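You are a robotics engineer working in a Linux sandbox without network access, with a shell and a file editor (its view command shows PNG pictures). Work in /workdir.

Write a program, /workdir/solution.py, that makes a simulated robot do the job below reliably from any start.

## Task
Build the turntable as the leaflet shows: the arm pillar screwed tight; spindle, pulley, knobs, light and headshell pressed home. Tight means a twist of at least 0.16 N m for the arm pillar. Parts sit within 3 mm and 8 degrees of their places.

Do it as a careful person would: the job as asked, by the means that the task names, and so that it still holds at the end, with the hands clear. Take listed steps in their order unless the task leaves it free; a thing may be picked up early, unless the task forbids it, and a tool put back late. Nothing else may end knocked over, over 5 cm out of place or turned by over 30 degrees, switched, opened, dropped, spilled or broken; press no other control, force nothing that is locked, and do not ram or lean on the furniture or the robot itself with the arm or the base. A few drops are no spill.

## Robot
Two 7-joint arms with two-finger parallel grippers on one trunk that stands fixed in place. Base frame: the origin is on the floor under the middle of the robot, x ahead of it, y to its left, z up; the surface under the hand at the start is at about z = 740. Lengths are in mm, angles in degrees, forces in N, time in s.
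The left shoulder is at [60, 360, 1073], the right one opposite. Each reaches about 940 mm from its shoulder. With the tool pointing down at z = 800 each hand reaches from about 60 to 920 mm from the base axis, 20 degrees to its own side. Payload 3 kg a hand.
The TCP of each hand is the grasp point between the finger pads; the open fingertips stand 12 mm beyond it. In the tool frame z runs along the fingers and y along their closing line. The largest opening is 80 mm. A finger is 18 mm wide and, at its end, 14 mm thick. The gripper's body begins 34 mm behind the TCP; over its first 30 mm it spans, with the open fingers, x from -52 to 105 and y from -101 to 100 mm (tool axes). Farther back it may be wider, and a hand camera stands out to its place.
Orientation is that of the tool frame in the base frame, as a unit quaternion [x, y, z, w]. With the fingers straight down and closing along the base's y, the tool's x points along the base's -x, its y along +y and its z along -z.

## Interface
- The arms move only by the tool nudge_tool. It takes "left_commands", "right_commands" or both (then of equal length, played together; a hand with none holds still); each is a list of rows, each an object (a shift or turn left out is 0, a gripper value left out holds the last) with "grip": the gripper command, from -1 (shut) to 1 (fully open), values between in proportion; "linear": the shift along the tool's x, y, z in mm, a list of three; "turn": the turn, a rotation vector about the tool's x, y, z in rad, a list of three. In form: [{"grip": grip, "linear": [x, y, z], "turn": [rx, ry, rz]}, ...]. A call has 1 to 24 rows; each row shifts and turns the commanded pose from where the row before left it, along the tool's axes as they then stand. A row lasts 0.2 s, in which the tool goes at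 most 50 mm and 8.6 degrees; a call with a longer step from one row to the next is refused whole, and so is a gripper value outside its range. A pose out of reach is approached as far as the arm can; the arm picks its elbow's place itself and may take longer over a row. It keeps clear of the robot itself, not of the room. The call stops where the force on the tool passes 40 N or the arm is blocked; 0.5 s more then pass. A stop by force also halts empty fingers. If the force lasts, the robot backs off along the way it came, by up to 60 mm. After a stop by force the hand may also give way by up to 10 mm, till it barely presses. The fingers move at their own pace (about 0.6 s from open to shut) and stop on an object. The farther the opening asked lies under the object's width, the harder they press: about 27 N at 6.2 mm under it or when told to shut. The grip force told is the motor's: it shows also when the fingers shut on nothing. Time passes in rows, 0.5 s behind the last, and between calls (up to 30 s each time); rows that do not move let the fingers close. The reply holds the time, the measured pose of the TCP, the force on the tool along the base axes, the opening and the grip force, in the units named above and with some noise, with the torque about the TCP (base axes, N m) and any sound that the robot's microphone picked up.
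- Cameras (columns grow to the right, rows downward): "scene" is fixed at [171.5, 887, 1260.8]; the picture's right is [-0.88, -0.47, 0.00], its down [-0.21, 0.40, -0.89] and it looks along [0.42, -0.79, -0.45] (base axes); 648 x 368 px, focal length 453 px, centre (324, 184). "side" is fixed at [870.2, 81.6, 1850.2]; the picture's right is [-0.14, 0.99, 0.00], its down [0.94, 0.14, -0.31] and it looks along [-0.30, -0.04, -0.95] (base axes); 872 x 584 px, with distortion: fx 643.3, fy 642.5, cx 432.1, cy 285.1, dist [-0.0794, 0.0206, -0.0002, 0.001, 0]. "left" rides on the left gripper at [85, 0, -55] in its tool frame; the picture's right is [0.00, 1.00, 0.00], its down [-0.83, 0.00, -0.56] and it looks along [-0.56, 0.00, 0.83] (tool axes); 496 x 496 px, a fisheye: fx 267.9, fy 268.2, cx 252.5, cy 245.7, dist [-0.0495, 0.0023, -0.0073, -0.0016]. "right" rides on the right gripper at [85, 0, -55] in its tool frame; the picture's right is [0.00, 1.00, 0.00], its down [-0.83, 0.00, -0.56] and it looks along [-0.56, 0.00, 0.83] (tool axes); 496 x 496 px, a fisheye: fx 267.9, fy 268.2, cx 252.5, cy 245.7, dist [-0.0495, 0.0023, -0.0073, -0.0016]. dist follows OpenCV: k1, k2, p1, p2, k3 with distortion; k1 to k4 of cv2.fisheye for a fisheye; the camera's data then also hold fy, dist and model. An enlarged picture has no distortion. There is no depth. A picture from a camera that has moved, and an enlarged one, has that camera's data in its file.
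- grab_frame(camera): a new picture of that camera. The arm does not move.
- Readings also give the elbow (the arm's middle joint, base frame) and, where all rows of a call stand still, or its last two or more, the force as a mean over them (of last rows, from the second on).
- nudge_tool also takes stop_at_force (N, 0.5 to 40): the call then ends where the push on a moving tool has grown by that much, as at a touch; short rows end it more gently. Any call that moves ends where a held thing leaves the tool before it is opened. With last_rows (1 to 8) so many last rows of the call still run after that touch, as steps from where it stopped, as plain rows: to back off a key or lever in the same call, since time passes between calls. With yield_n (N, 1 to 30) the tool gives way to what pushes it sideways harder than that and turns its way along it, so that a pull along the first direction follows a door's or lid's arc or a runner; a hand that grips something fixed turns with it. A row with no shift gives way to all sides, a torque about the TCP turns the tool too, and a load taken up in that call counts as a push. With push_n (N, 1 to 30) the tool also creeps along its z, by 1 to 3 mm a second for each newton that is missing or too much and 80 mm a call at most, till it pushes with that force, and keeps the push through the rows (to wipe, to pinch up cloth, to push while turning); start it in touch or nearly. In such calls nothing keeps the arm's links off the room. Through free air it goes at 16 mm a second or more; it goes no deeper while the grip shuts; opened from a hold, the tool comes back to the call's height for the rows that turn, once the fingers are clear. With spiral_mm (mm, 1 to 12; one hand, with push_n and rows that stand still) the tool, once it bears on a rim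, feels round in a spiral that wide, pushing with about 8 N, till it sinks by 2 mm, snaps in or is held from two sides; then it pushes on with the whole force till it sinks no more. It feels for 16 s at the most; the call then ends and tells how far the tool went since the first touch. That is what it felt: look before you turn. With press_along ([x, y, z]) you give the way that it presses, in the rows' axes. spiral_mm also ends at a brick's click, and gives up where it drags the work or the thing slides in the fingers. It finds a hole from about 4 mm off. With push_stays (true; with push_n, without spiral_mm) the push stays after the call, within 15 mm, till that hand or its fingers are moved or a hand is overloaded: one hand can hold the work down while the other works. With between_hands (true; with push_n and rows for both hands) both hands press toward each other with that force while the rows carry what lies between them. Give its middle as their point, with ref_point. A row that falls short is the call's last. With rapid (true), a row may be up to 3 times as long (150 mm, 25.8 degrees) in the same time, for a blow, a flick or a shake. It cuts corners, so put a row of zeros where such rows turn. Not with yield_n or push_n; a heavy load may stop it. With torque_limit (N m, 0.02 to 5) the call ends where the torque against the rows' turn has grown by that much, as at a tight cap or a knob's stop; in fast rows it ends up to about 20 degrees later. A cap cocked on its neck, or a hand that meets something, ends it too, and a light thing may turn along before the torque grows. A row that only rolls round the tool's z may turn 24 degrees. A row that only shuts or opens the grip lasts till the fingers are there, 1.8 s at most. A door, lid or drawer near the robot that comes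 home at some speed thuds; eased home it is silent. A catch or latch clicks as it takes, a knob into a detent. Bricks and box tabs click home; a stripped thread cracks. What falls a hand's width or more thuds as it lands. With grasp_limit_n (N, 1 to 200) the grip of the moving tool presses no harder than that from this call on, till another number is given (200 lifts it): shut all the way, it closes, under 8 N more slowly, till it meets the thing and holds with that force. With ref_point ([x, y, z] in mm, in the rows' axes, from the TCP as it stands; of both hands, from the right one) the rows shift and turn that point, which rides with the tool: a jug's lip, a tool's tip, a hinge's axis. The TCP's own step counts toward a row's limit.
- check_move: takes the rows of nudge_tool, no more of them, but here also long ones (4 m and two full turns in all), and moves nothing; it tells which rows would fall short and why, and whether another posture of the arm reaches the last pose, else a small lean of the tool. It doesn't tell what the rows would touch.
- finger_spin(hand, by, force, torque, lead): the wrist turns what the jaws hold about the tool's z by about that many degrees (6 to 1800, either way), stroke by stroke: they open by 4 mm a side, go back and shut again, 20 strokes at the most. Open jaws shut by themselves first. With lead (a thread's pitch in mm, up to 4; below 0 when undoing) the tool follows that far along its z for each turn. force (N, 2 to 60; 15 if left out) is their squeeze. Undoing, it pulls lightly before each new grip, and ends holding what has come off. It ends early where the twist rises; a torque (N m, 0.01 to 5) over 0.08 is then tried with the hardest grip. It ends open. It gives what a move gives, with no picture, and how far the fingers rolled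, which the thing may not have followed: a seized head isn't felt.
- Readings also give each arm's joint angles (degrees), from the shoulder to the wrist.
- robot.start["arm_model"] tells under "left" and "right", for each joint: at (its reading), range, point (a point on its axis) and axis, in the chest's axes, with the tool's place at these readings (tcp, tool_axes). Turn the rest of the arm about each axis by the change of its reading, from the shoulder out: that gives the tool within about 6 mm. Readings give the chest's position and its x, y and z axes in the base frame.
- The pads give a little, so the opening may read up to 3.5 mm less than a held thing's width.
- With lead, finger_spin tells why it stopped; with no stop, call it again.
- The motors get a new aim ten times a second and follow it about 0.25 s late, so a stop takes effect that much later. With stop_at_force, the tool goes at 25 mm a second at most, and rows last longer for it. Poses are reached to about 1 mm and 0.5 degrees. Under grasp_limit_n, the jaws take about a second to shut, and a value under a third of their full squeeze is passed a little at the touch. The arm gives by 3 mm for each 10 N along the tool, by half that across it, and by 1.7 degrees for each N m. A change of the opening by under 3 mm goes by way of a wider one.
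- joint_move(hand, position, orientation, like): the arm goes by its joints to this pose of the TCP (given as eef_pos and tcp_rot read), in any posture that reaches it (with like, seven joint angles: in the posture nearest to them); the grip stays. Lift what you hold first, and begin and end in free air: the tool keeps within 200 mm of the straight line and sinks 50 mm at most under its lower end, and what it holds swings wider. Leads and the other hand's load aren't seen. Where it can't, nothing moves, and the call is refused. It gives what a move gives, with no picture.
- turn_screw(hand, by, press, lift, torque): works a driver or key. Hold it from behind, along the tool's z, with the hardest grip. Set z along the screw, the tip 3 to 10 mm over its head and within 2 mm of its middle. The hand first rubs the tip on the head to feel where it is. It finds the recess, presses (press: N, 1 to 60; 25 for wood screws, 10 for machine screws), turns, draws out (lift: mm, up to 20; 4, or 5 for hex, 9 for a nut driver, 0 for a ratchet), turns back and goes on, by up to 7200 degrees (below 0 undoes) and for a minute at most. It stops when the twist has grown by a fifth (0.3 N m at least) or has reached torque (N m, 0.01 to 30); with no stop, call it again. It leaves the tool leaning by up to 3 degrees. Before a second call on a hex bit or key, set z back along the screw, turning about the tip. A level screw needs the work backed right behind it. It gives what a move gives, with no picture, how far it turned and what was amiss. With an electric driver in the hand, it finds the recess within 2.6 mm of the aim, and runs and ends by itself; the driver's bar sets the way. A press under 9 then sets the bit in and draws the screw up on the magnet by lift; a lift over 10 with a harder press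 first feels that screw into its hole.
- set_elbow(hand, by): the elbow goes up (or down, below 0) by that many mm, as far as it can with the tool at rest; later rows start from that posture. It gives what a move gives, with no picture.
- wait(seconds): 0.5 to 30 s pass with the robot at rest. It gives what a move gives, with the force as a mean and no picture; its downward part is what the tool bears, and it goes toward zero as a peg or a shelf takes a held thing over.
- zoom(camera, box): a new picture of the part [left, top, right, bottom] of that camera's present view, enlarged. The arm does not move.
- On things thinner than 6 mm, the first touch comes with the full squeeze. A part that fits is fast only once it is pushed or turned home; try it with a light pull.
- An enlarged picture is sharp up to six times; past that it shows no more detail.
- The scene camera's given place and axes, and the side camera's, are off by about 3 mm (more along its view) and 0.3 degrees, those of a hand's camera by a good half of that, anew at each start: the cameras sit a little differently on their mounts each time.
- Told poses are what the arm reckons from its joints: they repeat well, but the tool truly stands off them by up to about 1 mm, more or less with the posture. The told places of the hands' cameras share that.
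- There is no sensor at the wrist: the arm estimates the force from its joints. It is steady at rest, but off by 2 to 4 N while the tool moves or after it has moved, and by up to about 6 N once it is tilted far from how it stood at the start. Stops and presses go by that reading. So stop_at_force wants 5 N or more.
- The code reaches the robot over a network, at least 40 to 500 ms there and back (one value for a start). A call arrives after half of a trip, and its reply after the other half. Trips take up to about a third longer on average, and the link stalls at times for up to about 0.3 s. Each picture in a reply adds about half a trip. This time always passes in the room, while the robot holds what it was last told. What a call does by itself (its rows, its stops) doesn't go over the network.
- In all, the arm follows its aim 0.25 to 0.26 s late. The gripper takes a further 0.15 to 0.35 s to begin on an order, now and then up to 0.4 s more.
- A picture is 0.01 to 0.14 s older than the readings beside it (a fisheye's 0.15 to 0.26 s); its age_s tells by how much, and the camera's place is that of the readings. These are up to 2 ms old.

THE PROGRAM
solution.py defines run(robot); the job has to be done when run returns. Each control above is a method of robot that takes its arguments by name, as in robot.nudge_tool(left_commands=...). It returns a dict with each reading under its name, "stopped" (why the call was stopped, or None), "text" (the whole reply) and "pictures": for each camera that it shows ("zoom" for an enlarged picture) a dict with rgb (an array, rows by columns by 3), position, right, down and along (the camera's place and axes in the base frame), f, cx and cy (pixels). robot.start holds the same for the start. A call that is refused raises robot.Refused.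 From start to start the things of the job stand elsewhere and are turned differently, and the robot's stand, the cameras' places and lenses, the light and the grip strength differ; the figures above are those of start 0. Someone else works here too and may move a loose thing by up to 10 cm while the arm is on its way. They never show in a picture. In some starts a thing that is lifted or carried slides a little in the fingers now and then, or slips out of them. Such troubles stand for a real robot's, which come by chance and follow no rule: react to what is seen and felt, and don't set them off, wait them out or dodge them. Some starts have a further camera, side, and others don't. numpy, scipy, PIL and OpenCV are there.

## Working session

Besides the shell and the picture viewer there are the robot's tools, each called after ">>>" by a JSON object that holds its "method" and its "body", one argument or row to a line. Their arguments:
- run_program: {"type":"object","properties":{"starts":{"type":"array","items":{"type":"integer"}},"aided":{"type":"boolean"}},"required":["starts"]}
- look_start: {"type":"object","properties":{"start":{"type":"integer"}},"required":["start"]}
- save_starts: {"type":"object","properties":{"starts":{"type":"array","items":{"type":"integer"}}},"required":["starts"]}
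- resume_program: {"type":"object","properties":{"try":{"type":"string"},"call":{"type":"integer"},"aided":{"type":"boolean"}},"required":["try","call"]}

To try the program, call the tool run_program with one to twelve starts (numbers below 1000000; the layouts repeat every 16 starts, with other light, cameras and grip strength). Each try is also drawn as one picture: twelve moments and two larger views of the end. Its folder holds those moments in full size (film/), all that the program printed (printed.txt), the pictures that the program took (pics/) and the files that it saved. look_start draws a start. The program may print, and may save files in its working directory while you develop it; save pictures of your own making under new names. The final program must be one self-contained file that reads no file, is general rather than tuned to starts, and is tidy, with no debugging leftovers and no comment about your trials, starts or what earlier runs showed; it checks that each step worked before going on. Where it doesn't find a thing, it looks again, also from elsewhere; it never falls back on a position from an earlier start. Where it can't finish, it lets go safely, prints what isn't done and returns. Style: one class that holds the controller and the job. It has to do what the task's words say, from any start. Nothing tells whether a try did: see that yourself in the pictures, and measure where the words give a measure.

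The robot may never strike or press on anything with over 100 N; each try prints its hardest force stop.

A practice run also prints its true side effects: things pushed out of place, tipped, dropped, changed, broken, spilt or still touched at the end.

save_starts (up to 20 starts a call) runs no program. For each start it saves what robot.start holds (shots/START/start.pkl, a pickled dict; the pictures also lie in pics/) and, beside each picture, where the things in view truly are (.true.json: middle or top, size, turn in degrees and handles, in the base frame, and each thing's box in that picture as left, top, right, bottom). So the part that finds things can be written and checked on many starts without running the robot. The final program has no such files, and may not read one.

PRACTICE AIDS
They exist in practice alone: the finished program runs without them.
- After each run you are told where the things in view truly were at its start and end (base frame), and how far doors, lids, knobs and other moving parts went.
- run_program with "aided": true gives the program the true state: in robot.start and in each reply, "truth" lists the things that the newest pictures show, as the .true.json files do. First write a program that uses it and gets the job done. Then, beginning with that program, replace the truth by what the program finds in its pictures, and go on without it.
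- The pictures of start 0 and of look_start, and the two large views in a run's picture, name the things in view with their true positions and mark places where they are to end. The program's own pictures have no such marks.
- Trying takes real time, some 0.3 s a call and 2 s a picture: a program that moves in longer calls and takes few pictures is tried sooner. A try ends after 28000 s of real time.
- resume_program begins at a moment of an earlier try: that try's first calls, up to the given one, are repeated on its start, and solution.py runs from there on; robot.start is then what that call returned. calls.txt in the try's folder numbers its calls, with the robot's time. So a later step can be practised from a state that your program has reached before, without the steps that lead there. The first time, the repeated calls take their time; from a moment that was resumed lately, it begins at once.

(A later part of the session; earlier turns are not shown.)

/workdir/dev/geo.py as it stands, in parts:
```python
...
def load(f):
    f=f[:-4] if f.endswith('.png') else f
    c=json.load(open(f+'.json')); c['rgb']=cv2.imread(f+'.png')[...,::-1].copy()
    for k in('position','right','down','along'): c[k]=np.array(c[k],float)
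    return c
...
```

View /workdir/pics/m1.png

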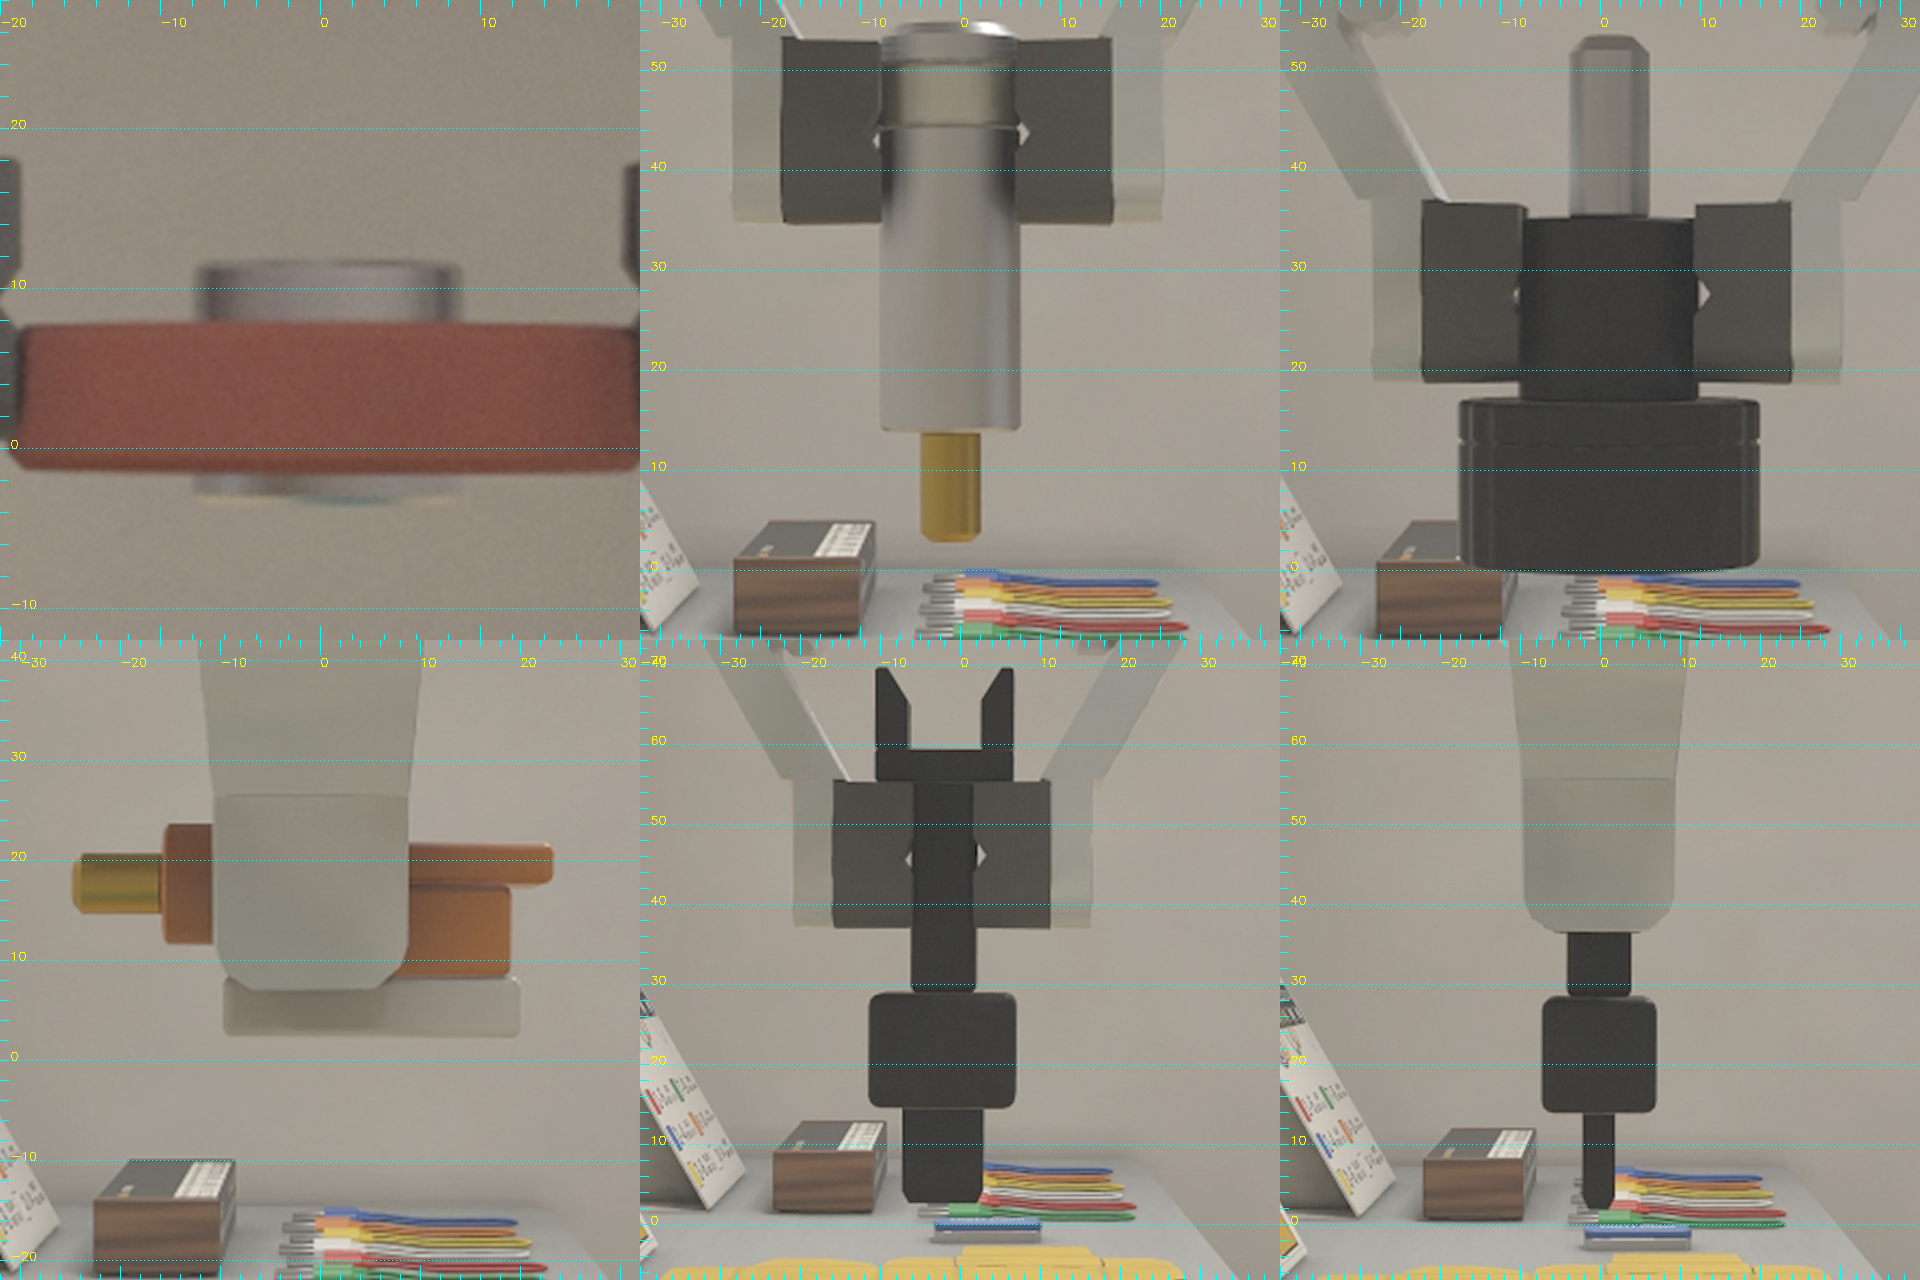

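```bash
cd /workdir; cat > dev/p1_geom.py <<'E'

# ---------------------------------------------------------------- poses and solids

def pose(position=(0, 0, 0), rotation=None):
    """A 4 x 4 pose from a position and a rotation matrix."""
    result = np.eye(4)
    result[:3, 3] = position
    if rotation is not None:
        result[:3, :3] = rotation
    return result


def turn(axis, degrees):
    """The rotation matrix of a turn about x, y or z."""
    return Rotation.from_euler(axis, degrees, degrees=True).as_matrix()


def upright(x, y, z, yaw=0.0):
    return pose((x, y, z), turn("z", yaw))


def shifted(where, offset):
    """The pose moved by an offset in the base frame."""
    return pose(where[:3, 3] + offset, where[:3, :3])


def apply(where, points):
    return np.asarray(points, float) @ where[:3, :3].T + where[:3, 3]


def yaw_of(where):
    return math.degrees(math.atan2(where[1, 0], where[0, 0]))


def lean_of(where):
    """The angle between a pose's z axis and the vertical."""
    return math.degrees(math.acos(np.clip(where[2, 2], -1, 1)))


def wrap(degrees):
    return (degrees + 180.0) % 360.0 - 180.0


def unit(vectors):
    return vectors / np.maximum(norm(vectors, axis=-1, keepdims=True), 1e-9)


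def lathe(profile, at=(0, 0, 0), axis="z"):
    """A round solid from (radius, height) pairs; its axis runs along z or y through a point."""
    radius, height = np.array(profile, float).T
    frame = pose(at, turn("x", -90) if axis == "y" else None)
    return Data(kind="lathe", frame=frame, radius=radius, height=height + 1e-6 * np.arange(len(height)))


def ring(radius, at, axis="z"):
    """A circle drawn on a face, such as the mouth of a hole."""
    return lathe([(radius, 0)], at, axis)


def box(xs, ys, zs, corner=1.0):
    """A block from its three spans; its edges are trusted up to `corner` from their ends."""
    low, high = np.array([xs, ys, zs], float).T
    return Data(kind="box", frame=pose((low + high) / 2), half=(high - low) / 2, corner=corner)


def inside(solid, points, margin):
    """Which points lie deeper than the margin within a solid."""
    local = (points - solid.frame[:3, 3]) @ solid.frame[:3, :3]
    if solid.kind == "box":
        return (np.abs(local) < solid.half - margin).all(-1)
    radius = np.minimum(*(np.interp(local[..., 2] + step, solid.height, solid.radius, 0, 0)
                          for step in (-margin, margin)))
    return np.hypot(local[..., 0], local[..., 1]) < radius - margin


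def solid_edges(solid, eye, spacing):
    """Points and tangents along the creases of a solid and its outline as seen from the eye."""
    points, tangents = [], []

    def line(start, end, trim):
        length = norm(end - start)
        if length > 2 * trim + 0.5:
            count = max(2, int((length - 2 * trim) / spacing))
            points.append(start + np.outer(np.linspace(trim, length - trim, count) / length, end - start))
            tangents.append(np.tile((end - start) / length, (count, 1)))

    if solid.kind == "box":
        for along, a, b in itertools.product(range(3), (-1, 1), (-1, 1)):
            end = np.roll([1, a, b], along) * solid.half
            line(end * np.roll([-1, 1, 1], along), end, solid.corner)
    else:
        for radius, height in zip(solid.radius, solid.height):
            angle = np.linspace(0, 2 * np.pi, max(14, int(2 * np.pi * radius / spacing)), endpoint=False)
            points.append(np.c_[radius * np.cos(angle), radius * np.sin(angle), 0 * angle + height])
            tangents.append(np.c_[-np.sin(angle), np.cos(angle), 0 * angle])
        eye = apply(inv(solid.frame), eye)
        for r0, r1, z0, z1 in zip(solid.radius, solid.radius[1:], solid.height, solid.height[1:]):
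            cosine = (r0 + (r1 - r0) * (eye[2] - z0) / (z1 - z0)) / max(math.hypot(eye[0], eye[1]), 1e-6)
            if z1 - z0 > 2 and abs(cosine) < 1:
                for side in (-1, 1):
                    angle = math.atan2(eye[1], eye[0]) + side * math.acos(cosine)
                    out = np.array([math.cos(angle), math.sin(angle), 0])
                    line(r0 * out + (0, 0, z0), r1 * out + (0, 0, z1), 0.5)
    if not points:
        return np.zeros((0, 3)), np.zeros((0, 3))
    return apply(solid.frame, np.vstack(points)), np.vstack(tangents) @ solid.frame[:3, :3].T


def moved(shape, where):
    """A list of solids carried to a pose."""
    return [Data(**{**vars(solid), "frame": where @ solid.frame}) for solid in shape]


def hidden(points, eye, shape):
    """Which points have a solid between them and the eye."""
    rays = points[:, None] + unit(eye - points)[:, None] * RAY_STEPS[:, None]
    result = np.zeros(len(points), bool)
    for solid in shape:
        if solid.kind == "box" or len(solid.radius) > 1:
            result |= inside(solid, rays, 0.08).any(1)
    return result


def skin(shape, spacing):
    """A cloud of points over the surfaces of a shape."""
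    clouds = []
    for solid in shape:
        if solid.kind == "box":
            grid = np.meshgrid(*(np.linspace(-h, h, 2 + int(2 * h / spacing)) for h in solid.half))
            local = np.stack(grid, -1).reshape(-1, 3)
            local = local[(np.abs(local) > solid.half - 1e-6).any(1)]
        elif len(solid.radius) > 1:
            corners = np.c_[np.r_[0, solid.radius, 0], np.r_[solid.height[0], solid.height, solid.height[-1]]]
            profile = np.vstack([np.linspace(a, b, 2 + int(norm(b - a) / spacing))[1:]
                                 for a, b in zip(corners, corners[1:])])
            local = np.array([(r * math.cos(a), r * math.sin(a), z) for r, z in profile
                              for a in np.linspace(0, 2 * np.pi, 8 + int(6 * r / spacing), endpoint=False)])
        else:
            continue
        clouds.append(apply(solid.frame, local))
    return np.vstack(clouds)

E
cat > dev/p2_vis.py <<'E'

# ---------------------------------------------------------------- fitting shapes to pictures

def project(view, points):
    """Pixels of base-frame points in an enlarged picture; points behind the camera land far outside."""
    local = (points - view.eye) @ view.axes.T
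    depth = np.maximum(local[..., 2:], 1e-3)
    return view.focal * local[..., :2] / depth + view.centre


def in_picture(view, pixels, border=3):
    return ((pixels >= border) & (pixels < np.array(view.rgb.shape[1::-1]) - border)).all(-1)


def sample(image, pixels):
    """Interpolated values of an image at a two-dimensional array of pixels."""
    grid = np.clip(pixels, -9, 9999).astype(np.float32)
    return cv2.remap(image, grid[..., 0], grid[..., 1], cv2.INTER_LINEAR)


def shades(rgb):
    """Log brightness, redness and blueness, which a colour cast or a shadow only shifts."""
    log = np.log(rgb.astype(np.float32) + 10)
    return np.dstack([log.mean(2), log[..., 0] - log[..., 1], log[..., 2] - log[..., 1]])


def edge_tensor(view):
    """The colour structure tensor of a picture, in units of the picture's own grain."""
    if view.tensor is None:
        image = cv2.GaussianBlur(shades(view.rgb) * np.float32([1, 1.2, 1.2]), (0, 0), 1.2)
        gx, gy = cv2.Sobel(image, -1, 1, 0, scale=0.125), cv2.Sobel(image, -1, 0, 1, scale=0.125)
        tensor = np.dstack([(gx * gx).sum(2), (gx * gy).sum(2), (gy * gy).sum(2)])
        grain = np.sqrt(np.percentile(tensor[..., 0] + tensor[..., 2], 40))
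        view.tensor = tensor / np.float32(np.clip(2.5 * grain, 0.006, 0.02)) ** 2
    return view.tensor


def edge_field(view, blur):
    """Edge directions as doubled angles with lengths up to 1, spread over some pixels."""
    xx, xy, yy = np.moveaxis(edge_tensor(view), 2, 0)
    field = np.dstack([xx - yy, 2 * xy]) / (xx + yy + 2)[..., None]
    return cv2.GaussianBlur(field, (0, 0), blur) * np.float32(math.hypot(1, blur / 1.6))


def outline(view, shape, where, spacing, screens=()):
    """The visible edge points of a placed shape and their tangents, in the shape's own frame."""
    back = inv(where)
    eye = apply(back, view.eye)
    points, tangents = (np.vstack(part) for part in zip(*(solid_edges(s, eye, spacing) for s in shape)))
    keep = in_picture(view, project(view, apply(where, points)))
    points, tangents = points[keep], tangents[keep]
    keep = ~hidden(points, eye, shape + moved(view.screens + list(screens), back))
    return points[keep], tangents[keep]


def edge_normals(view, points, tangents):
    """The pixels of edge points and the edge's unit normal at each."""
    pixels = project(view, points)
    along = unit(project(view, points + 0.1 * tangents) - pixels)
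    return pixels, np.stack([-along[..., 1], along[..., 0]], -1)


def search(views, shape, centre, reach, step, yaws=(0,), rises=(0,), spacing=1.5, screens=()):
    """The pose near `centre`, on a grid of shifts and turns, whose outline meets most edges."""
    span = np.arange(-reach, reach + step / 2, step)
    offsets = np.array(list(itertools.product(span, span, rises)))
    fields = [edge_field(v, max(1.0, 0.5 * step * v.focal / norm(v.eye - centre[:3, 3]))) for v in views]
    best_score, best = -1.0, centre
    for yaw in yaws:
        where = pose(centre[:3, 3], turn("z", yaw) @ centre[:3, :3])
        score, count = np.zeros(len(offsets)), 0
        for view, field in zip(views, fields):
            points, tangents = outline(view, shape, where, spacing, screens)
            if len(points):
                points = apply(where, points)
                nx, ny = edge_normals(view, points, tangents @ where[:3, :3].T)[1].T
                found = sample(field, project(view, points + offsets[:, None]))
                score += found[..., 0] @ (nx * nx - ny * ny) + found[..., 1] @ (2 * nx * ny)
                count += len(points)
        if count and score.max() / count > best_score:
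            best_score, best = score.max() / count, shifted(where, offsets[score.argmax()])
    return best


def nearest_edges(view, pixels, normals, window):
    """For each outline point: the offset to the likeliest edge along its normal, and its strength."""
    steps = np.arange(-2.5 * window - 1, 2.5 * window + 1.1, 0.5)
    xx, xy, yy = np.moveaxis(sample(edge_tensor(view), pixels[:, None] + steps[:, None] * normals[:, None]), 2, 0)
    nx, ny = normals[:, :1], normals[:, 1:]
    across = np.maximum(xx * nx * nx + 2 * xy * nx * ny + yy * ny * ny, 0)
    response = np.sqrt(across)
    excess = np.maximum(response - 1.5 * np.sqrt(np.maximum(xx + yy - across, 0)), 0)
    strength = (excess ** 2 / (excess ** 2 + 1))[:, 1:-1]
    before, here, after = response[:, :-2], response[:, 1:-1], response[:, 2:]
    merit = strength * ((here >= before) & (here > after)) * np.exp(-0.5 * (steps[1:-1] / window) ** 2)
    pick = np.arange(len(pixels)), merit.argmax(1)
    bend = np.minimum(before[pick] - 2 * here[pick] + after[pick], -1e-6)
    offset = steps[1:-1][pick[1]] + np.clip(0.25 * (before[pick] - after[pick]) / bend, -0.25, 0.25)
    return offset, strength[pick] * (merit[pick] > 0)


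def refine(views, shape, start, spread, prior=None, axes=None, window=1.0, spacing=1.0, screens=()):
    """Fit a shape to the edges in some pictures; returns its pose and the share of its outline that was met.

    spread holds the expected distance from the prior pose along and about the given axes (mm, degrees).
    Each picture may also be off a little as a whole, as the arm's reckoning is.
    """
    prior = start if prior is None else prior
    axes = np.eye(3) if axes is None else axes
    stiffness = np.r_[1 / np.array(spread[:3]), 1 / np.radians(spread[3:]), np.full(2 * len(views), 1 / 0.15)] ** 2
    where, slack, share = start.copy(), np.zeros((len(views), 2)), 0.0
    for round_ in range(9):
        if round_ % 4 == 0:
            outlines = [outline(view, shape, where, spacing, screens) for view in views]
        away = np.r_[(where[:3, 3] - prior[:3, 3]) @ axes,
                     Rotation.from_matrix(where[:3, :3] @ prior[:3, :3].T).as_rotvec() @ axes, slack.ravel()]
        matrix, pull, met, count = np.diag(stiffness), -stiffness * away, 0.0, 0
        for index, (view, (points, tangents)) in enumerate(zip(views, outlines)):
            if len(points) < 8:
                continue
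            points = apply(where, points)
            pixels, normals = edge_normals(view, points, tangents @ where[:3, :3].T)
            scale = view.focal / ((points - view.eye) @ view.axes[2])
            width = max(1.2, max(0.2, window * 0.65 ** round_) * np.median(scale))
            offset, strength = nearest_edges(view, pixels + slack[index] * scale[:, None], normals, width)
            weight = strength / (1 + (offset / (0.6 * width)) ** 2) ** 2 * 30 / len(points) / 0.1 ** 2
            tilt = (normals * (pixels - view.centre)).sum(1, keepdims=True) / view.focal
            outward = normals @ view.axes[:2] - tilt * view.axes[2]
            rows = np.zeros((len(points), len(stiffness)))
            rows[:, :3], rows[:, 3:6] = outward @ axes, np.cross(points - where[:3, 3], outward) @ axes
            rows[:, 6 + 2 * index:8 + 2 * index] = normals
            matrix += rows.T @ (rows * weight[:, None])
            pull += rows.T @ (weight * offset / scale)
            met, count = met + (strength * (np.abs(offset) < 1.3 * width)).sum(), count + len(points)
        step = np.linalg.solve(matrix, pull)
        where = pose(where[:3, 3] + axes @ step[:3],
                     Rotation.from_rotvec(axes @ step[3:6]).as_matrix() @ where[:3, :3])
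        slack += step[6:].reshape(-1, 2)
        share = met / max(count, 20)
    return where, share

E
cat > dev/p0_head.py <<'E'
import itertools
import math
from types import SimpleNamespace as Data

import cv2
import numpy as np
from numpy.linalg import inv, norm
from scipy.spatial.transform import Rotation

RAY_STEPS = np.r_[0.3:4:0.4, 4:30:1.2, 30:130:2.5]
E
cat > dev/lib.py <<'E'
import pickle,json,sys,os
for f in ('p0_head','p1_geom','p2_vis'): exec(open(os.path.dirname(os.path.abspath(__file__))+f'/{f}.py').read())
_al=unit(np.array([-85.,0,125])); MOUNT=np.array([[0,1,0],np.cross(_al,[0,1,0]),_al])
def mkview(c,off=(0,0,0),rot=(0,0,0),screens=()):
    ax=np.array([c['right'],c['down'],c['along']],float); R=ax.T@MOUNT
    u,_,vt=np.linalg.svd(R); R=u@vt
    tool=pose(np.array(c['position'])-R@[85,0,-55],R)
    ax=MOUNT@Rotation.from_rotvec(rot).as_matrix().T@R.T
    return Data(rgb=c['rgb'],eye=np.array(c['position'])+R@np.array(off,float),axes=ax,focal=c['f'],centre=np.array([c['cx'],c['cy']]),tensor=None,screens=moved(screens,tool),tool=tool,tag=c.get('tag',''),width=c.get('width',80),raw=c)
def loadpic(f):
    c=json.load(open(f+'.json')); c['rgb']=cv2.imread(f+'.png')[...,::-1].copy(); return c
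def draw(v,shape,where,spacing=1.0,k=1,gam=.7,screens=()):
    im=(255*(v.rgb/255.)**gam).astype(np.uint8)
    if k!=1: im=cv2.resize(im,None,fx=k,fy=k,interpolation=cv2.INTER_CUBIC)
    p,t=outline(v,shape,where,spacing,screens)
    for u in project(v,apply(where,p)):
        u=(u+.5)*k-.5; cv2.circle(im,(int(u[0]*8),int(u[1]*8)),8,(0,255,0),-1,cv2.LINE_AA,3)
    return im
def tile(ims,cols,size,out):
    o=[]
    for i in ims:
        k=size/max(i.shape[:2]); i=cv2.resize(i,None,fx=k,fy=k,interpolation=cv2.INTER_AREA if k<1 else cv2.INTER_CUBIC)
        c=np.zeros((size,size,3),np.uint8); c[:i.shape[0],:i.shape[1]]=i[:size,:size]; o.append(c)
    while len(o)%cols: o.append(np.zeros_like(o[0]))
    cv2.imwrite(out,np.vstack([np.hstack(o[i:i+cols]) for i in range(0,len(o),cols)])[...,::-1])
E
cat > /tmp/a.py <<'E'
import sys; sys.path.insert(0,'dev')
from lib import *
from scipy.optimize import least_squares
L=pickle.load(open('runs/006_start0/log.pkl','rb'))
c=np.array([535,93,784.]);P=upright(*c,-46)
def post(r,h,ch): return [lathe([(r,0),(r,h-ch),(r-ch,h)])]
F={'spindle':((-40,8),[ring(5.3,(0,0,0))]),'motor':((-83,33),post(2,12,.8)),'idler':((-68,58),post(3,14,1)),'volume':((-120,-80),post(3,12,1)),'pitch':((63,-82),post(3,12,1)),'light':((21,-90),[ring(3.2,(0,0,0))]),'rest':((102,-17),[box((-5.3,5.3),(-2.3,2.3),(-.01,0),.3)]),'arm':((102,58),post(4,12,1)),'s1':((-128,93),[ring(2.7,(0,0,.3))]),'s2':((128,93),[ring(2.7,(0,0,.3))]),'s3':((128,-93),[ring(2.7,(0,0,.3))]),'s4':((-85,-97),[ring(2.7,(0,0,.3))])}
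ims=[];obs=[]
for n,(xy,sh) in F.items():
    for k,c_ in enumerate([c for c in L if c['tag']==n]):
        v=mkview(c_); w=P@pose((*xy,0))
        w=search([v],sh,w,6,.4,spacing=.6); w,s=refine([v],sh,w,(5,5,.01,.01,.01,.01),window=.4,spacing=.5)
        obs.append((n,k,c_,w,s)); print(n,k,np.round(apply(inv(P),w[:3,3]),2),round(s,2),end=' | ')
        if len(n)>2:
            u=project(v,w[:3,3]+[0,0,4]).astype(int); ims.append(draw(v,sh,w,.8,2)[max(0,2*u[1]-170):2*u[1]+170,max(0,2*u[0]-170):2*u[0]+170])
    print()
tile([ims[4*j+i] for i in range(4) for j in range(8)],8,240,'pics/m1.png')
E
python3 /tmp/a.py
```

```text
spindle 0 [-37.94   6.83   0.  ] 0.88 | spindle 1 [-40.8   6.4   0. ] 0.87 | spindle 2 [-41.4    8.83   0.  ] 0.83 | spindle 3 [-37.9    8.83   0.  ] 0.94 | 
motor 0 [-81.86  31.89   0.  ] 0.75 | motor 1 [-84.75  32.05   0.  ] 0.89 | motor 2 [-84.69  34.67   0.  ] 0.7 | motor 3 [-81.3   33.97   0.  ] 0.73 | 
idler 0 [-67.36  58.12   0.  ] 0.83 | idler 1 [-70.26  57.24   0.  ] 0.95 | idler 2 [-71.29  59.68   0.  ] 0.85 | idler 3 [-67.67  60.31   0.  ] 0.79 | 
volume 0 [-119.01  -81.47    0.  ] 0.92 | volume 1 [-121.87  -82.33    0.  ] 0.86 | volume 2 [-122.84  -79.76    0.  ] 0.75 | volume 3 [-119.34  -79.01    0.  ] 0.79 | 
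pitch 0 [ 65.99 -83.22   0.  ] 0.88 | pitch 1 [ 63.4  -84.52   0.  ] 0.82 | pitch 2 [ 61.95 -82.18   0.  ] 0.79 | pitch 3 [ 65.44 -80.71   0.  ] 0.83 | 
light 0 [ 22.91 -91.37  -0.  ] 0.69 | light 1 [ 20.23 -91.88   0.  ] 0.69 | light 2 [ 19.41 -89.57   0.  ] 0.79 | light 3 [ 23.03 -89.05   0.  ] 0.83 | 
rest 0 [104.11 -18.32   0.  ] 0.77 | rest 1 [101.9  -18.85   0.  ] 0.82 | rest 2 [100.85 -16.38   0.  ] 0.75 | rest 3 [103.96 -16.09   0.  ] 0.6 | 
arm 0 [103.65  57.56   0.  ] 0.57 | arm 1 [101.18  57.28   0.  ] 0.58 | arm 2 [100.32  59.89   0.  ] 0.81 | arm 3 [103.5   59.38   0.  ] 0.57 | 
s1 0 [-127.41   93.63   -0.  ] 0.97 | s1 1 [-130.32   92.42   -0.  ] 1.0 | s1 2 [-131.16   94.91   -0.  ] 0.98 | s1 3 [-126.66   94.34    0.  ] 0.59 | 
s2 0 [133.53  94.41  -0.  ] 0.91 | s2 1 [131.01  92.77  -0.  ] 0.98 | s2 2 [129.03  95.14  -0.  ] 0.99 | s2 3 [132.24  96.06  -0.  ] 0.93 | 
s3 0 [133.74 -95.24  -0.  ] 0.97 | s3 1 [129.76 -96.05   0.  ] 0.57 | s3 2 [129.34 -94.81  -0.  ] 0.68 | s3 3 [132.68 -92.73  -0.  ] 0.99 | 
s4 0 [-83.36 -98.62  -0.  ] 0.99 | s4 1 [-86.23 -99.82  -0.  ] 0.98 | s4 2 [-86.62 -96.21   0.  ] 0.59 | s4 3 [-83.99 -96.11  -0.  ] 0.99 | 
```

View /workdir/pics/m1.png

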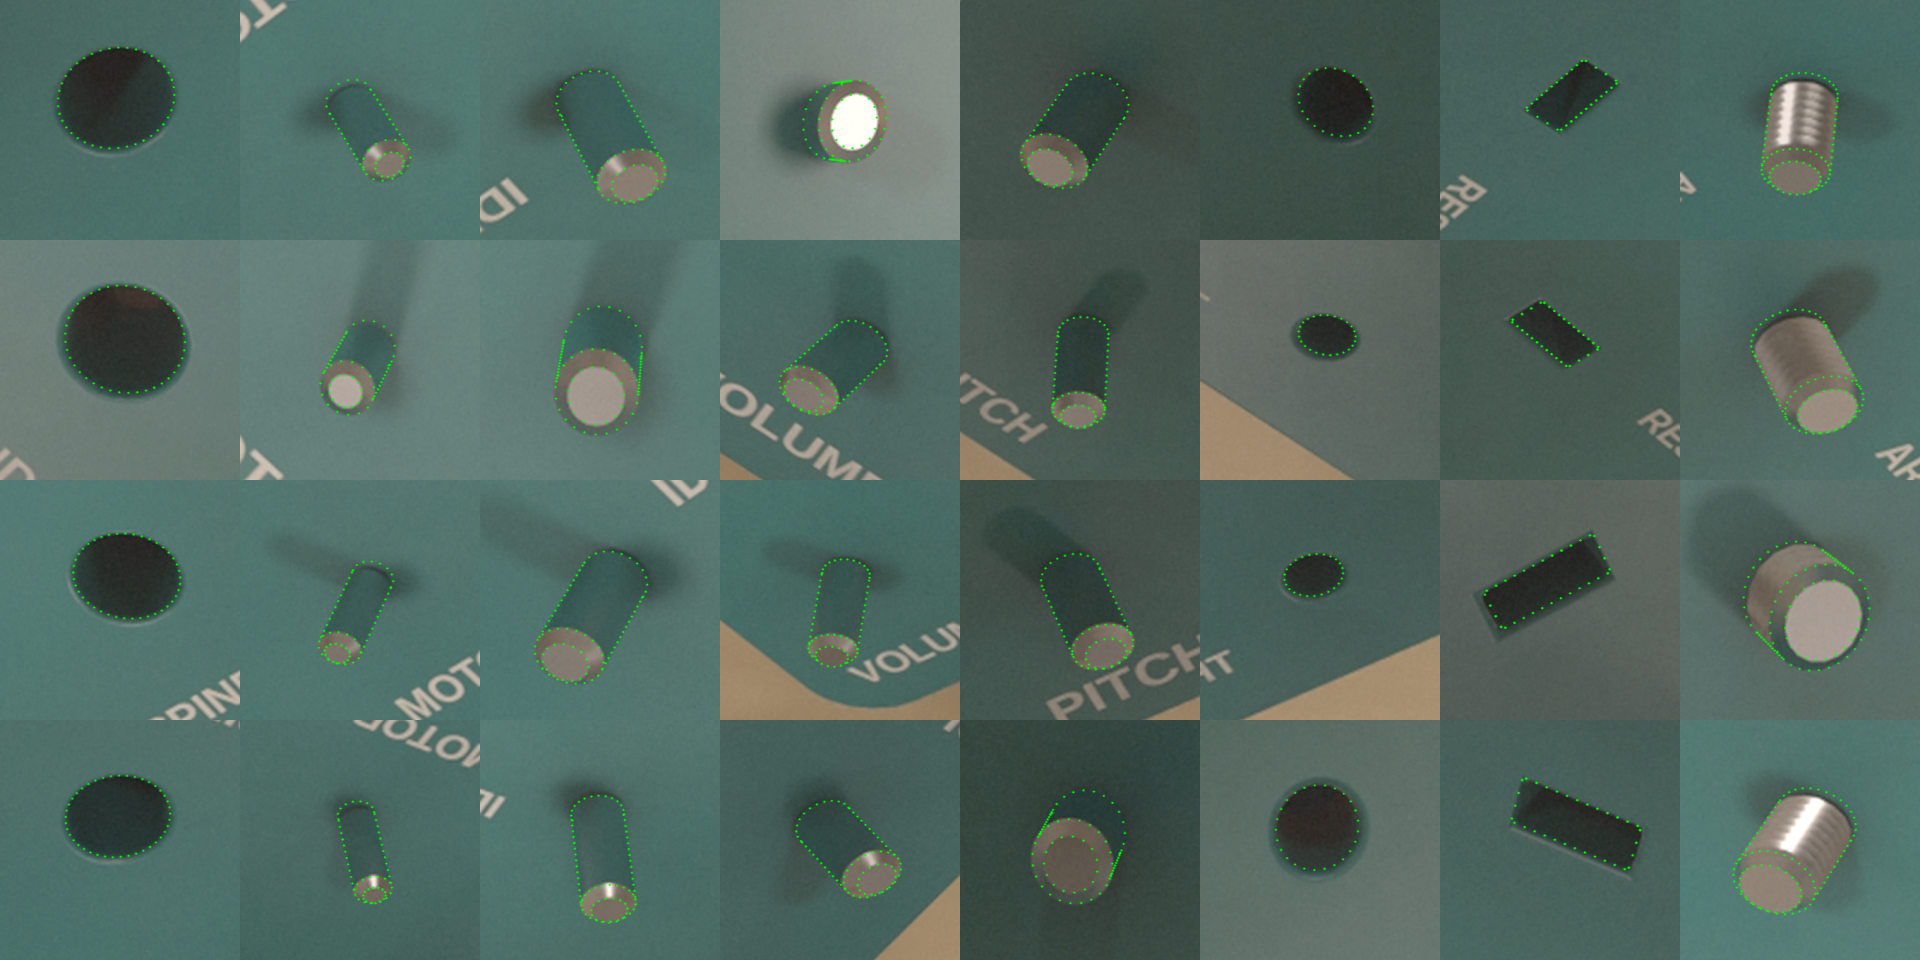

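```bash
cd /workdir; cat >> dev/lib.py <<'E'

from scipy.spatial import cKDTree
def adjust(build,p0,sig,rounds=5,window=.5,spacing=.5,show=True):
    """build(params dict)-> list of (view,shape,where). Gauss-Newton with numeric derivatives."""
    names=list(p0); x=np.array([p0[k] for k in names],float); x0=x.copy(); sg=np.array([sig.get(k,sig['*']) for k in names],float)
    def allpts(v,sh,w):
        eye=apply(inv(w),v.eye); P,T=(np.vstack(a) for a in zip(*(solid_edges(s,eye,spacing) for s in sh)))
        return P,T
    cache={}
    for it in range(rounds):
        items=build(dict(zip(names,x))); M=[]
        for i,(v,sh,w) in enumerate(items):
            key=id(v.rgb); v.tensor=cache.get(key)
            P,T=outline(v,sh,w,spacing); 
            if len(P)<5: M.append(None); continue
            px,n=edge_normals(v,apply(w,P),T@w[:3,:3].T); sc=v.focal/((apply(w,P)-v.eye)@v.axes[2]); wd=max(1.2,max(.2,window*.7**it)*np.median(sc))
            o,s=nearest_edges(v,px,n,wd); cache[key]=v.tensor
            M.append((P,px+n*o[:,None],n,sc,s/(1+(o/(.6*wd))**2)**2))
        def res(xx):
            out=[]
            for (v,sh,w),m in zip(build(dict(zip(names,xx))),M):
                if m is None: continue
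                P,T=allpts(v,sh,w); j=cKDTree(P).query(m[0])[1]
                px,n=edge_normals(v,apply(w,P[j]),T[j]@w[:3,:3].T); n*=np.sign((n*m[2]).sum(1))[:,None]
                out.append(((m[1]-px)*n).sum(1)/m[3]*np.sqrt(m[4]*40/len(px))/.1)
            return np.concatenate(out)
        r=res(x); J=np.array([(res(x+np.eye(len(x))[k]*.01)-r)/.01 for k in range(len(x))]).T
        J[np.abs(J)>400]=0
        A=J.T@J+np.diag(1/sg**2); x=x-np.linalg.solve(A,J.T@r+(x-x0)/sg**2)
    sd=np.sqrt(np.diag(inv(A)))
    if show: print(', '.join(f'{k}={a:.2f}({b:.2f})' for k,a,b in zip(names,x,sd) if not k.startswith('_')))
    return dict(zip(names,x))
E
cat > /tmp/a.py <<'E'
import sys; sys.path.insert(0,'dev')
from lib import *
L=pickle.load(open('runs/006_start0/log.pkl','rb'))
def post(r,h,ch): return [lathe([(r,0),(r,h-ch),(r-ch,h)])]
def hole(r,ch): return [ring(r,(0,0,-ch)),ring(r+ch,(0,0,0))]
XY={'spindle':(-40,7.5),'motor':(-83.5,33),'idler':(-69.5,58.7),'volume':(-121,-81),'pitch':(64,-83),'light':(21,-90.7),'rest':(102.3,-17.6),'arm':(102,58.3),'s1':(-129.3,93.7),'s2':(131,94.3),'s3':(131,-95),'s4':(-85.4,-97.8)}
p={'ox':0,'oy':-2,'oz':0,'rx':0,'ry':0,'rz':0,'X':535,'Y':93,'Z':784,'A':-46,'mh':12,'ih':14,'vh':12,'ph':12,'ah':12,'mr':2,'ir':3,'vr':3,'ar':4,'ach':1.2,'ch':1,'sr':5.3,'lr':3.3,'rx_':5.4,'ry_':2.4,'scr':2.7,'scz':.3}
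sig={'*':2,'rx':.17,'ry':.17,'rz':.17}
for n,(x,y) in XY.items(): p[n+'x']=x;p[n+'y']=y
for k in range(4):
    for a in 'xyz': p[f'_{k}{a}']=0; sig[f'_{k}{a}']=.4
    for a in 'abc': p[f'_{k}{a}']=0; sig[f'_{k}{a}']=.08
groups={n:[c for c in L if c['tag']==n] for n in XY}; G=[c for c in L if c['tag']=='plinth']
def build(p):
    S={'spindle':[ring(p['sr'],(0,0,0))],'motor':post(p['mr'],p['mh'],p['ch']),'idler':post(p['ir'],p['ih'],p['ch']),'volume':post(p['vr'],p['vh'],p['ch']),'pitch':post(p['vr'],p['ph'],p['ch']),'light':[ring(p['lr'],(0,0,0))],'rest':[box((-p['rx_'],p['rx_']),(-p['ry_'],p['ry_']),(-.01,0),.3)],'arm':post(p['ar'],p['ah'],p['ach'])}
    out=[]
    for k in range(4):
        W=pose(np.array([p['X'],p['Y'],p['Z']])+[p[f'_{k}{a}'] for a in'xyz'],turn('xyz',[p[f'_{k}a'],p[f'_{k}b'],p['A']+p[f'_{k}c']]))
        mk=lambda c:mkview(c,[p['ox'],p['oy'],p['oz']],np.radians([p['rx'],p['ry'],p['rz']]))
        for n in XY: out.append((mk(groups[n][k]),S.get(n,[ring(p['scr'],(0,0,p['scz']))]),W@pose((p[n+'x'],p[n+'y'],0))))
        out.append((mk(G[k]),[box((-140,140),(-105,105),(-.01,0),14)],W))
    return out
p=adjust(build,p,sig,rounds=7,window=1.0,spacing=.7)
print({k:round(v,2) for k,v in p.items() if k[0]=='_'})
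E
time python3 /tmp/a.py
```

```text
ox=-1.07(0.26), oy=-3.52(0.47), oz=0.23(1.42), rx=-0.54(0.04), ry=0.05(0.04), rz=0.01(0.17), X=534.37(0.21), Y=94.00(0.21), Z=784.17(1.42), A=-46.54(0.17), mh=13.84(0.42), ih=15.07(0.26), vh=13.36(0.27), ph=13.51(0.26), ah=11.81(0.20), mr=1.92(0.06), ir=2.88(0.06), vr=2.72(0.06), ar=3.90(0.07), ach=0.94(0.21), ch=1.17(0.08), sr=5.34(0.06), lr=3.11(0.06), rx_=5.46(0.25), ry_=1.98(0.04), scr=1.91(0.04), scz=0.48(0.10), spindlex=-38.72(0.12), spindley=7.10(0.13), motorx=-81.26(0.08), motory=31.24(0.10), idlerx=-68.08(0.11), idlery=57.44(0.11), volumex=-117.94(0.13), volumey=-81.52(0.11), pitchx=65.49(0.18), pitchy=-82.59(0.14), lightx=23.29(0.13), lighty=-90.38(0.14), restx=103.18(0.25), resty=-17.55(0.06), armx=102.65(0.10), army=58.29(0.10), s1x=-128.03(0.11), s1y=92.13(0.14), s2x=131.12(0.13), s2y=93.70(0.10), s3x=132.04(0.12), s3y=-93.65(0.16), s4x=-81.95(0.10), s4y=-98.74(0.12)
{'_0x': np.float64(-0.3), '_0y': np.float64(0.23), '_0z': np.float64(-1.4), '_0a': np.float64(-0.25), '_0b': np.float64(-0.04), '_0c': np.float64(0.06), '_1x': np.float64(-0.24), '_1y': np.float64(-0.87), '_1z': np.float64(0.21), '_1a': np.float64(-0.24), '_1b': np.float64(-0.38), '_1c': np.float64(-0.26), '_2x': np.float64(0.75), '_2y': np.float64(0.39), '_2z': np.float64(0.63), '_2a': np.float64(0.27), '_2b': np.float64(-0.18), '_2c': np.float64(0.14), '_3x': np.float64(-0.23), '_3y': np.float64(0.28), '_3z': np.float64(0.56), '_3a': np.float64(0.05), '_3b': np.float64(0.03), '_3c': np.float64(0.06)}
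real	0m18.116s
user	0m18.497s
sys	0m0.368s
```

```bash
cd /workdir; sed -i "s/'ox':0,'oy':-2/'ox':0.5,'oy':1.8/; s/window=1.0,spacing=.7/window=.7,spacing=.7/; s/'spindle':(-40,7.5)/'spindle':(-39.6,7.7)/; s/'motor':(-83.5,33)/'motor':(-83.2,33.1)/; s/'idler':(-69.5,58.7)/'idler':(-69.2,58.8)/; s/'light':(21,-90.7)/'light':(21.4,-90.4)/;s/'s1':(-129.3,93.7)/'s1':(-129,93.8)/;s/'s2':(131,94.3)/'s2':(131.3,94.6)/;s/'s3':(131,-95)/'s3':(131.4,-94.7)/;s/'s4':(-85.4,-97.8)/'s4':(-85,-97.7)/" /tmp/a.py; sed -i "s/^print({k.*/print(' '.join(f'{k}={v:.2f}' for k,v in p.items() if k[0]=='_'))/" /tmp/a.py; python3 /tmp/a.py; cp /tmp/a.py dev/plinth_ba.py
```

```text
ox=-0.25(0.24), oy=2.25(0.47), oz=1.12(1.42), rx=0.05(0.04), ry=-0.26(0.04), rz=0.03(0.17), X=535.40(0.20), Y=92.29(0.20), Z=785.39(1.42), A=-45.91(0.17), mh=11.91(0.05), ih=14.68(0.04), vh=12.69(0.06), ph=12.78(0.05), ah=11.78(0.05), mr=2.02(0.01), ir=3.01(0.01), vr=3.01(0.01), ar=4.00(0.02), ach=0.97(0.03), ch=0.96(0.02), sr=5.28(0.02), lr=3.28(0.01), rx_=5.32(0.04), ry_=2.44(0.02), scr=2.61(0.01), scz=1.50(0.02), spindlex=-40.13(0.03), spindley=8.26(0.03), motorx=-83.39(0.03), motory=33.52(0.03), idlerx=-69.12(0.03), idlery=58.68(0.03), volumex=-120.30(0.03), volumey=-78.99(0.03), pitchx=62.23(0.03), pitchy=-81.11(0.03), lightx=20.06(0.03), lighty=-89.10(0.03), restx=100.65(0.04), resty=-16.71(0.03), armx=100.41(0.03), army=58.38(0.03), s1x=-128.21(0.03), s1y=93.61(0.03), s2x=128.45(0.03), s2y=93.41(0.03), s3x=128.35(0.03), s3y=-93.12(0.03), s4x=-85.22(0.03), s4y=-95.98(0.03)
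_0x=-0.04 _0y=-0.08 _0z=0.05 _0a=-0.16 _0b=-0.09 _0c=0.00 _1x=0.06 _1y=0.02 _1z=0.32 _1a=-0.06 _1b=-0.15 _1c=-0.02 _2x=0.03 _2y=-0.01 _2z=0.08 _2a=0.04 _2b=-0.27 _2c=0.03 _3x=-0.04 _3y=0.04 _3z=-0.40 _3a=0.06 _3b=-0.04 _3c=-0.01
```

```bash
cd /workdir; cat > /tmp/a.py <<'E'
import sys; sys.path.insert(0,'dev')
from lib import *
L7=pickle.load(open('runs/007_start11/log.pkl','rb')); T=pickle.load(open('truth16.pkl','rb'))
def r4(*n): return [(mkview(loadpic(f'runs/004_start0/pics/{i:03d}_zoom')),0) for i in n]
def r5(*n): return [(mkview(loadpic(f'runs/005_start0/pics/{i:03d}_zoom'),(-.25,2.25,2.8)),0) for i in n]
def r7(n): return [(mkview(c),11) for c in L7 if c['tag']==n+':table']
ims=[]
def go(name,views,f,p,z=740,dyaw=None,off=(0,0,0),spacing=.6):
    W=[]
    for v,s in views:
        t=T[s][name]; w=upright(*t['centre'][:2],z,0 if dyaw is None else t['yaw']+dyaw)@pose(off)
        w=search([v],f(p),w,6,.5,spacing=1.2); w,_=refine([v],f(p),w,(3,3,2,.01,.01,1),window=.6); W.append(w)
    q=dict(p); sig={'*':1.}
    for i in range(len(W)):
        for a in'xyz': q[f'_{i}{a}']=0
    q=adjust(lambda q:[(v,f(q),shifted(w,[q[f'_{i}{a}'] for a in'xyz'])) for i,((v,s),w) in enumerate(zip(views,W))],q,sig,rounds=6,window=.7,spacing=spacing)
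    print('   ^',name)
    for i in (0,len(W)-1): ims.append(draw(views[i][0],f(q),shifted(W[i],[q[f'_{i}{a}'] for a in'xyz']),1.0 if name!='platter' else 3)[::-1,::-1])
go('spindle',r4(101)+r7('spindle'),lambda p:[lathe([(p['r0'],0),(p['r0'],p['z1']),(11,p['z1']),(11,p['z2']),(4,p['z2']),(4,72-p['c']),(4-p['c'],72)])],dict(r0=5,z1=14,z2=28,c=1.4))
go('stylus light',r4(22,27)+r7('stylus light'),lambda p:[lathe([(3,0),(3,11),(7,11),(7,p['z1']),(7,p['z2']),(7,51-p['c']),(7-p['c'],51)])],dict(z1=41,z2=47.5,c=1.2))
go('arm pillar',r4(82,87,92)+r7('arm pillar'),lambda p:[lathe([(p['r'],0),(p['r'],p['z1']),(9,p['z1']),(9,p['z2']),(4,p['z2']),(4,52-p['c']),(4-p['c'],52)])],dict(r=14.8,z1=16,z2=34.6,c=1.4))
go('motor pulley',r5(19,23)+r7('motor pulley'),lambda p:[lathe([(p['r'],0),(p['r'],p['z1']),(p['r'],p['h']-p['c']),(p['r']-p['c'],p['h'])])],dict(r=8,z1=11.5,h=15,c=1))
go('pitch knob',r5(34,38)+r7('pitch knob'),lambda p:[lathe([(p['r'],0),(p['r'],p['z1']),(p['r'],p['h']-p['c']),(p['r']-p['c'],p['h'])])],dict(r=9.3,z1=13,h=18,c=1.4))
go('idler wheel',r5(12,16)+r7('idler wheel'),lambda p:[lathe([(8,0),(8,2),(p['r'],2),(p['r'],p['z1']),(8,p['z1']),(8,p['h'])]),ring(p['b'],(0,0,p['h']))],dict(r=19.5,z1=11,h=14.6,b=3.3))
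go('record weight',r4(97)+r7('record weight'),lambda p:[lathe([(22,0),(22,p['z1']),(p['r'],p['z1']),(p['r'],22-p['c']),(p['r']-p['c'],22)])],dict(r=14,z1=4,c=1.3))
go('platter',r5(5,8)+r7('platter'),lambda p:[lathe([(82.5,p['z0']),(82.5,p['z1']),(p['rm'],p['zm']),(p['rh'],p['zm']),(p['rh'],40)]),ring(p['b'],(0,0,40)),ring(p['a1'],(0,0,p['zm'])),ring(p['a2'],(0,0,p['zm']))],dict(z0=0,z1=22,rm=80,zm=24,rh=18,b=4.3,a1=71,a2=46),spacing=2)
tile(ims,6,320,'pics/m1.png')
E
time python3 /tmp/a.py
```

```text
r0=5.03(0.10), z1=15.25(0.25), z2=27.92(0.21), c=1.55(0.26)
   ^ spindle
z1=41.34(0.09), z2=47.38(0.08), c=1.21(0.03)
   ^ stylus light
r=14.83(0.04), z1=15.44(0.10), z2=33.45(0.09), c=1.52(0.08)
   ^ arm pillar
r=8.05(0.03), z1=11.57(0.09), h=14.73(0.09), c=0.99(0.03)
   ^ motor pulley
r=9.37(0.04), z1=12.90(0.13), h=18.03(0.11), c=1.50(0.04)
   ^ pitch knob
r=19.42(0.07), z1=10.80(0.13), h=14.84(0.13), b=3.24(0.10)
   ^ idler wheel
r=14.25(0.07), z1=4.60(0.11), c=0.90(0.10)
   ^ record weight
z0=0.81(0.22), z1=22.40(0.12), rm=79.88(0.04), zm=24.24(0.11), rh=18.51(0.05), b=3.91(0.16), a1=71.32(0.03), a2=45.59(0.04)
   ^ platter
real	0m6.067s
user	0m6.176s
sys	0m0.317s
```

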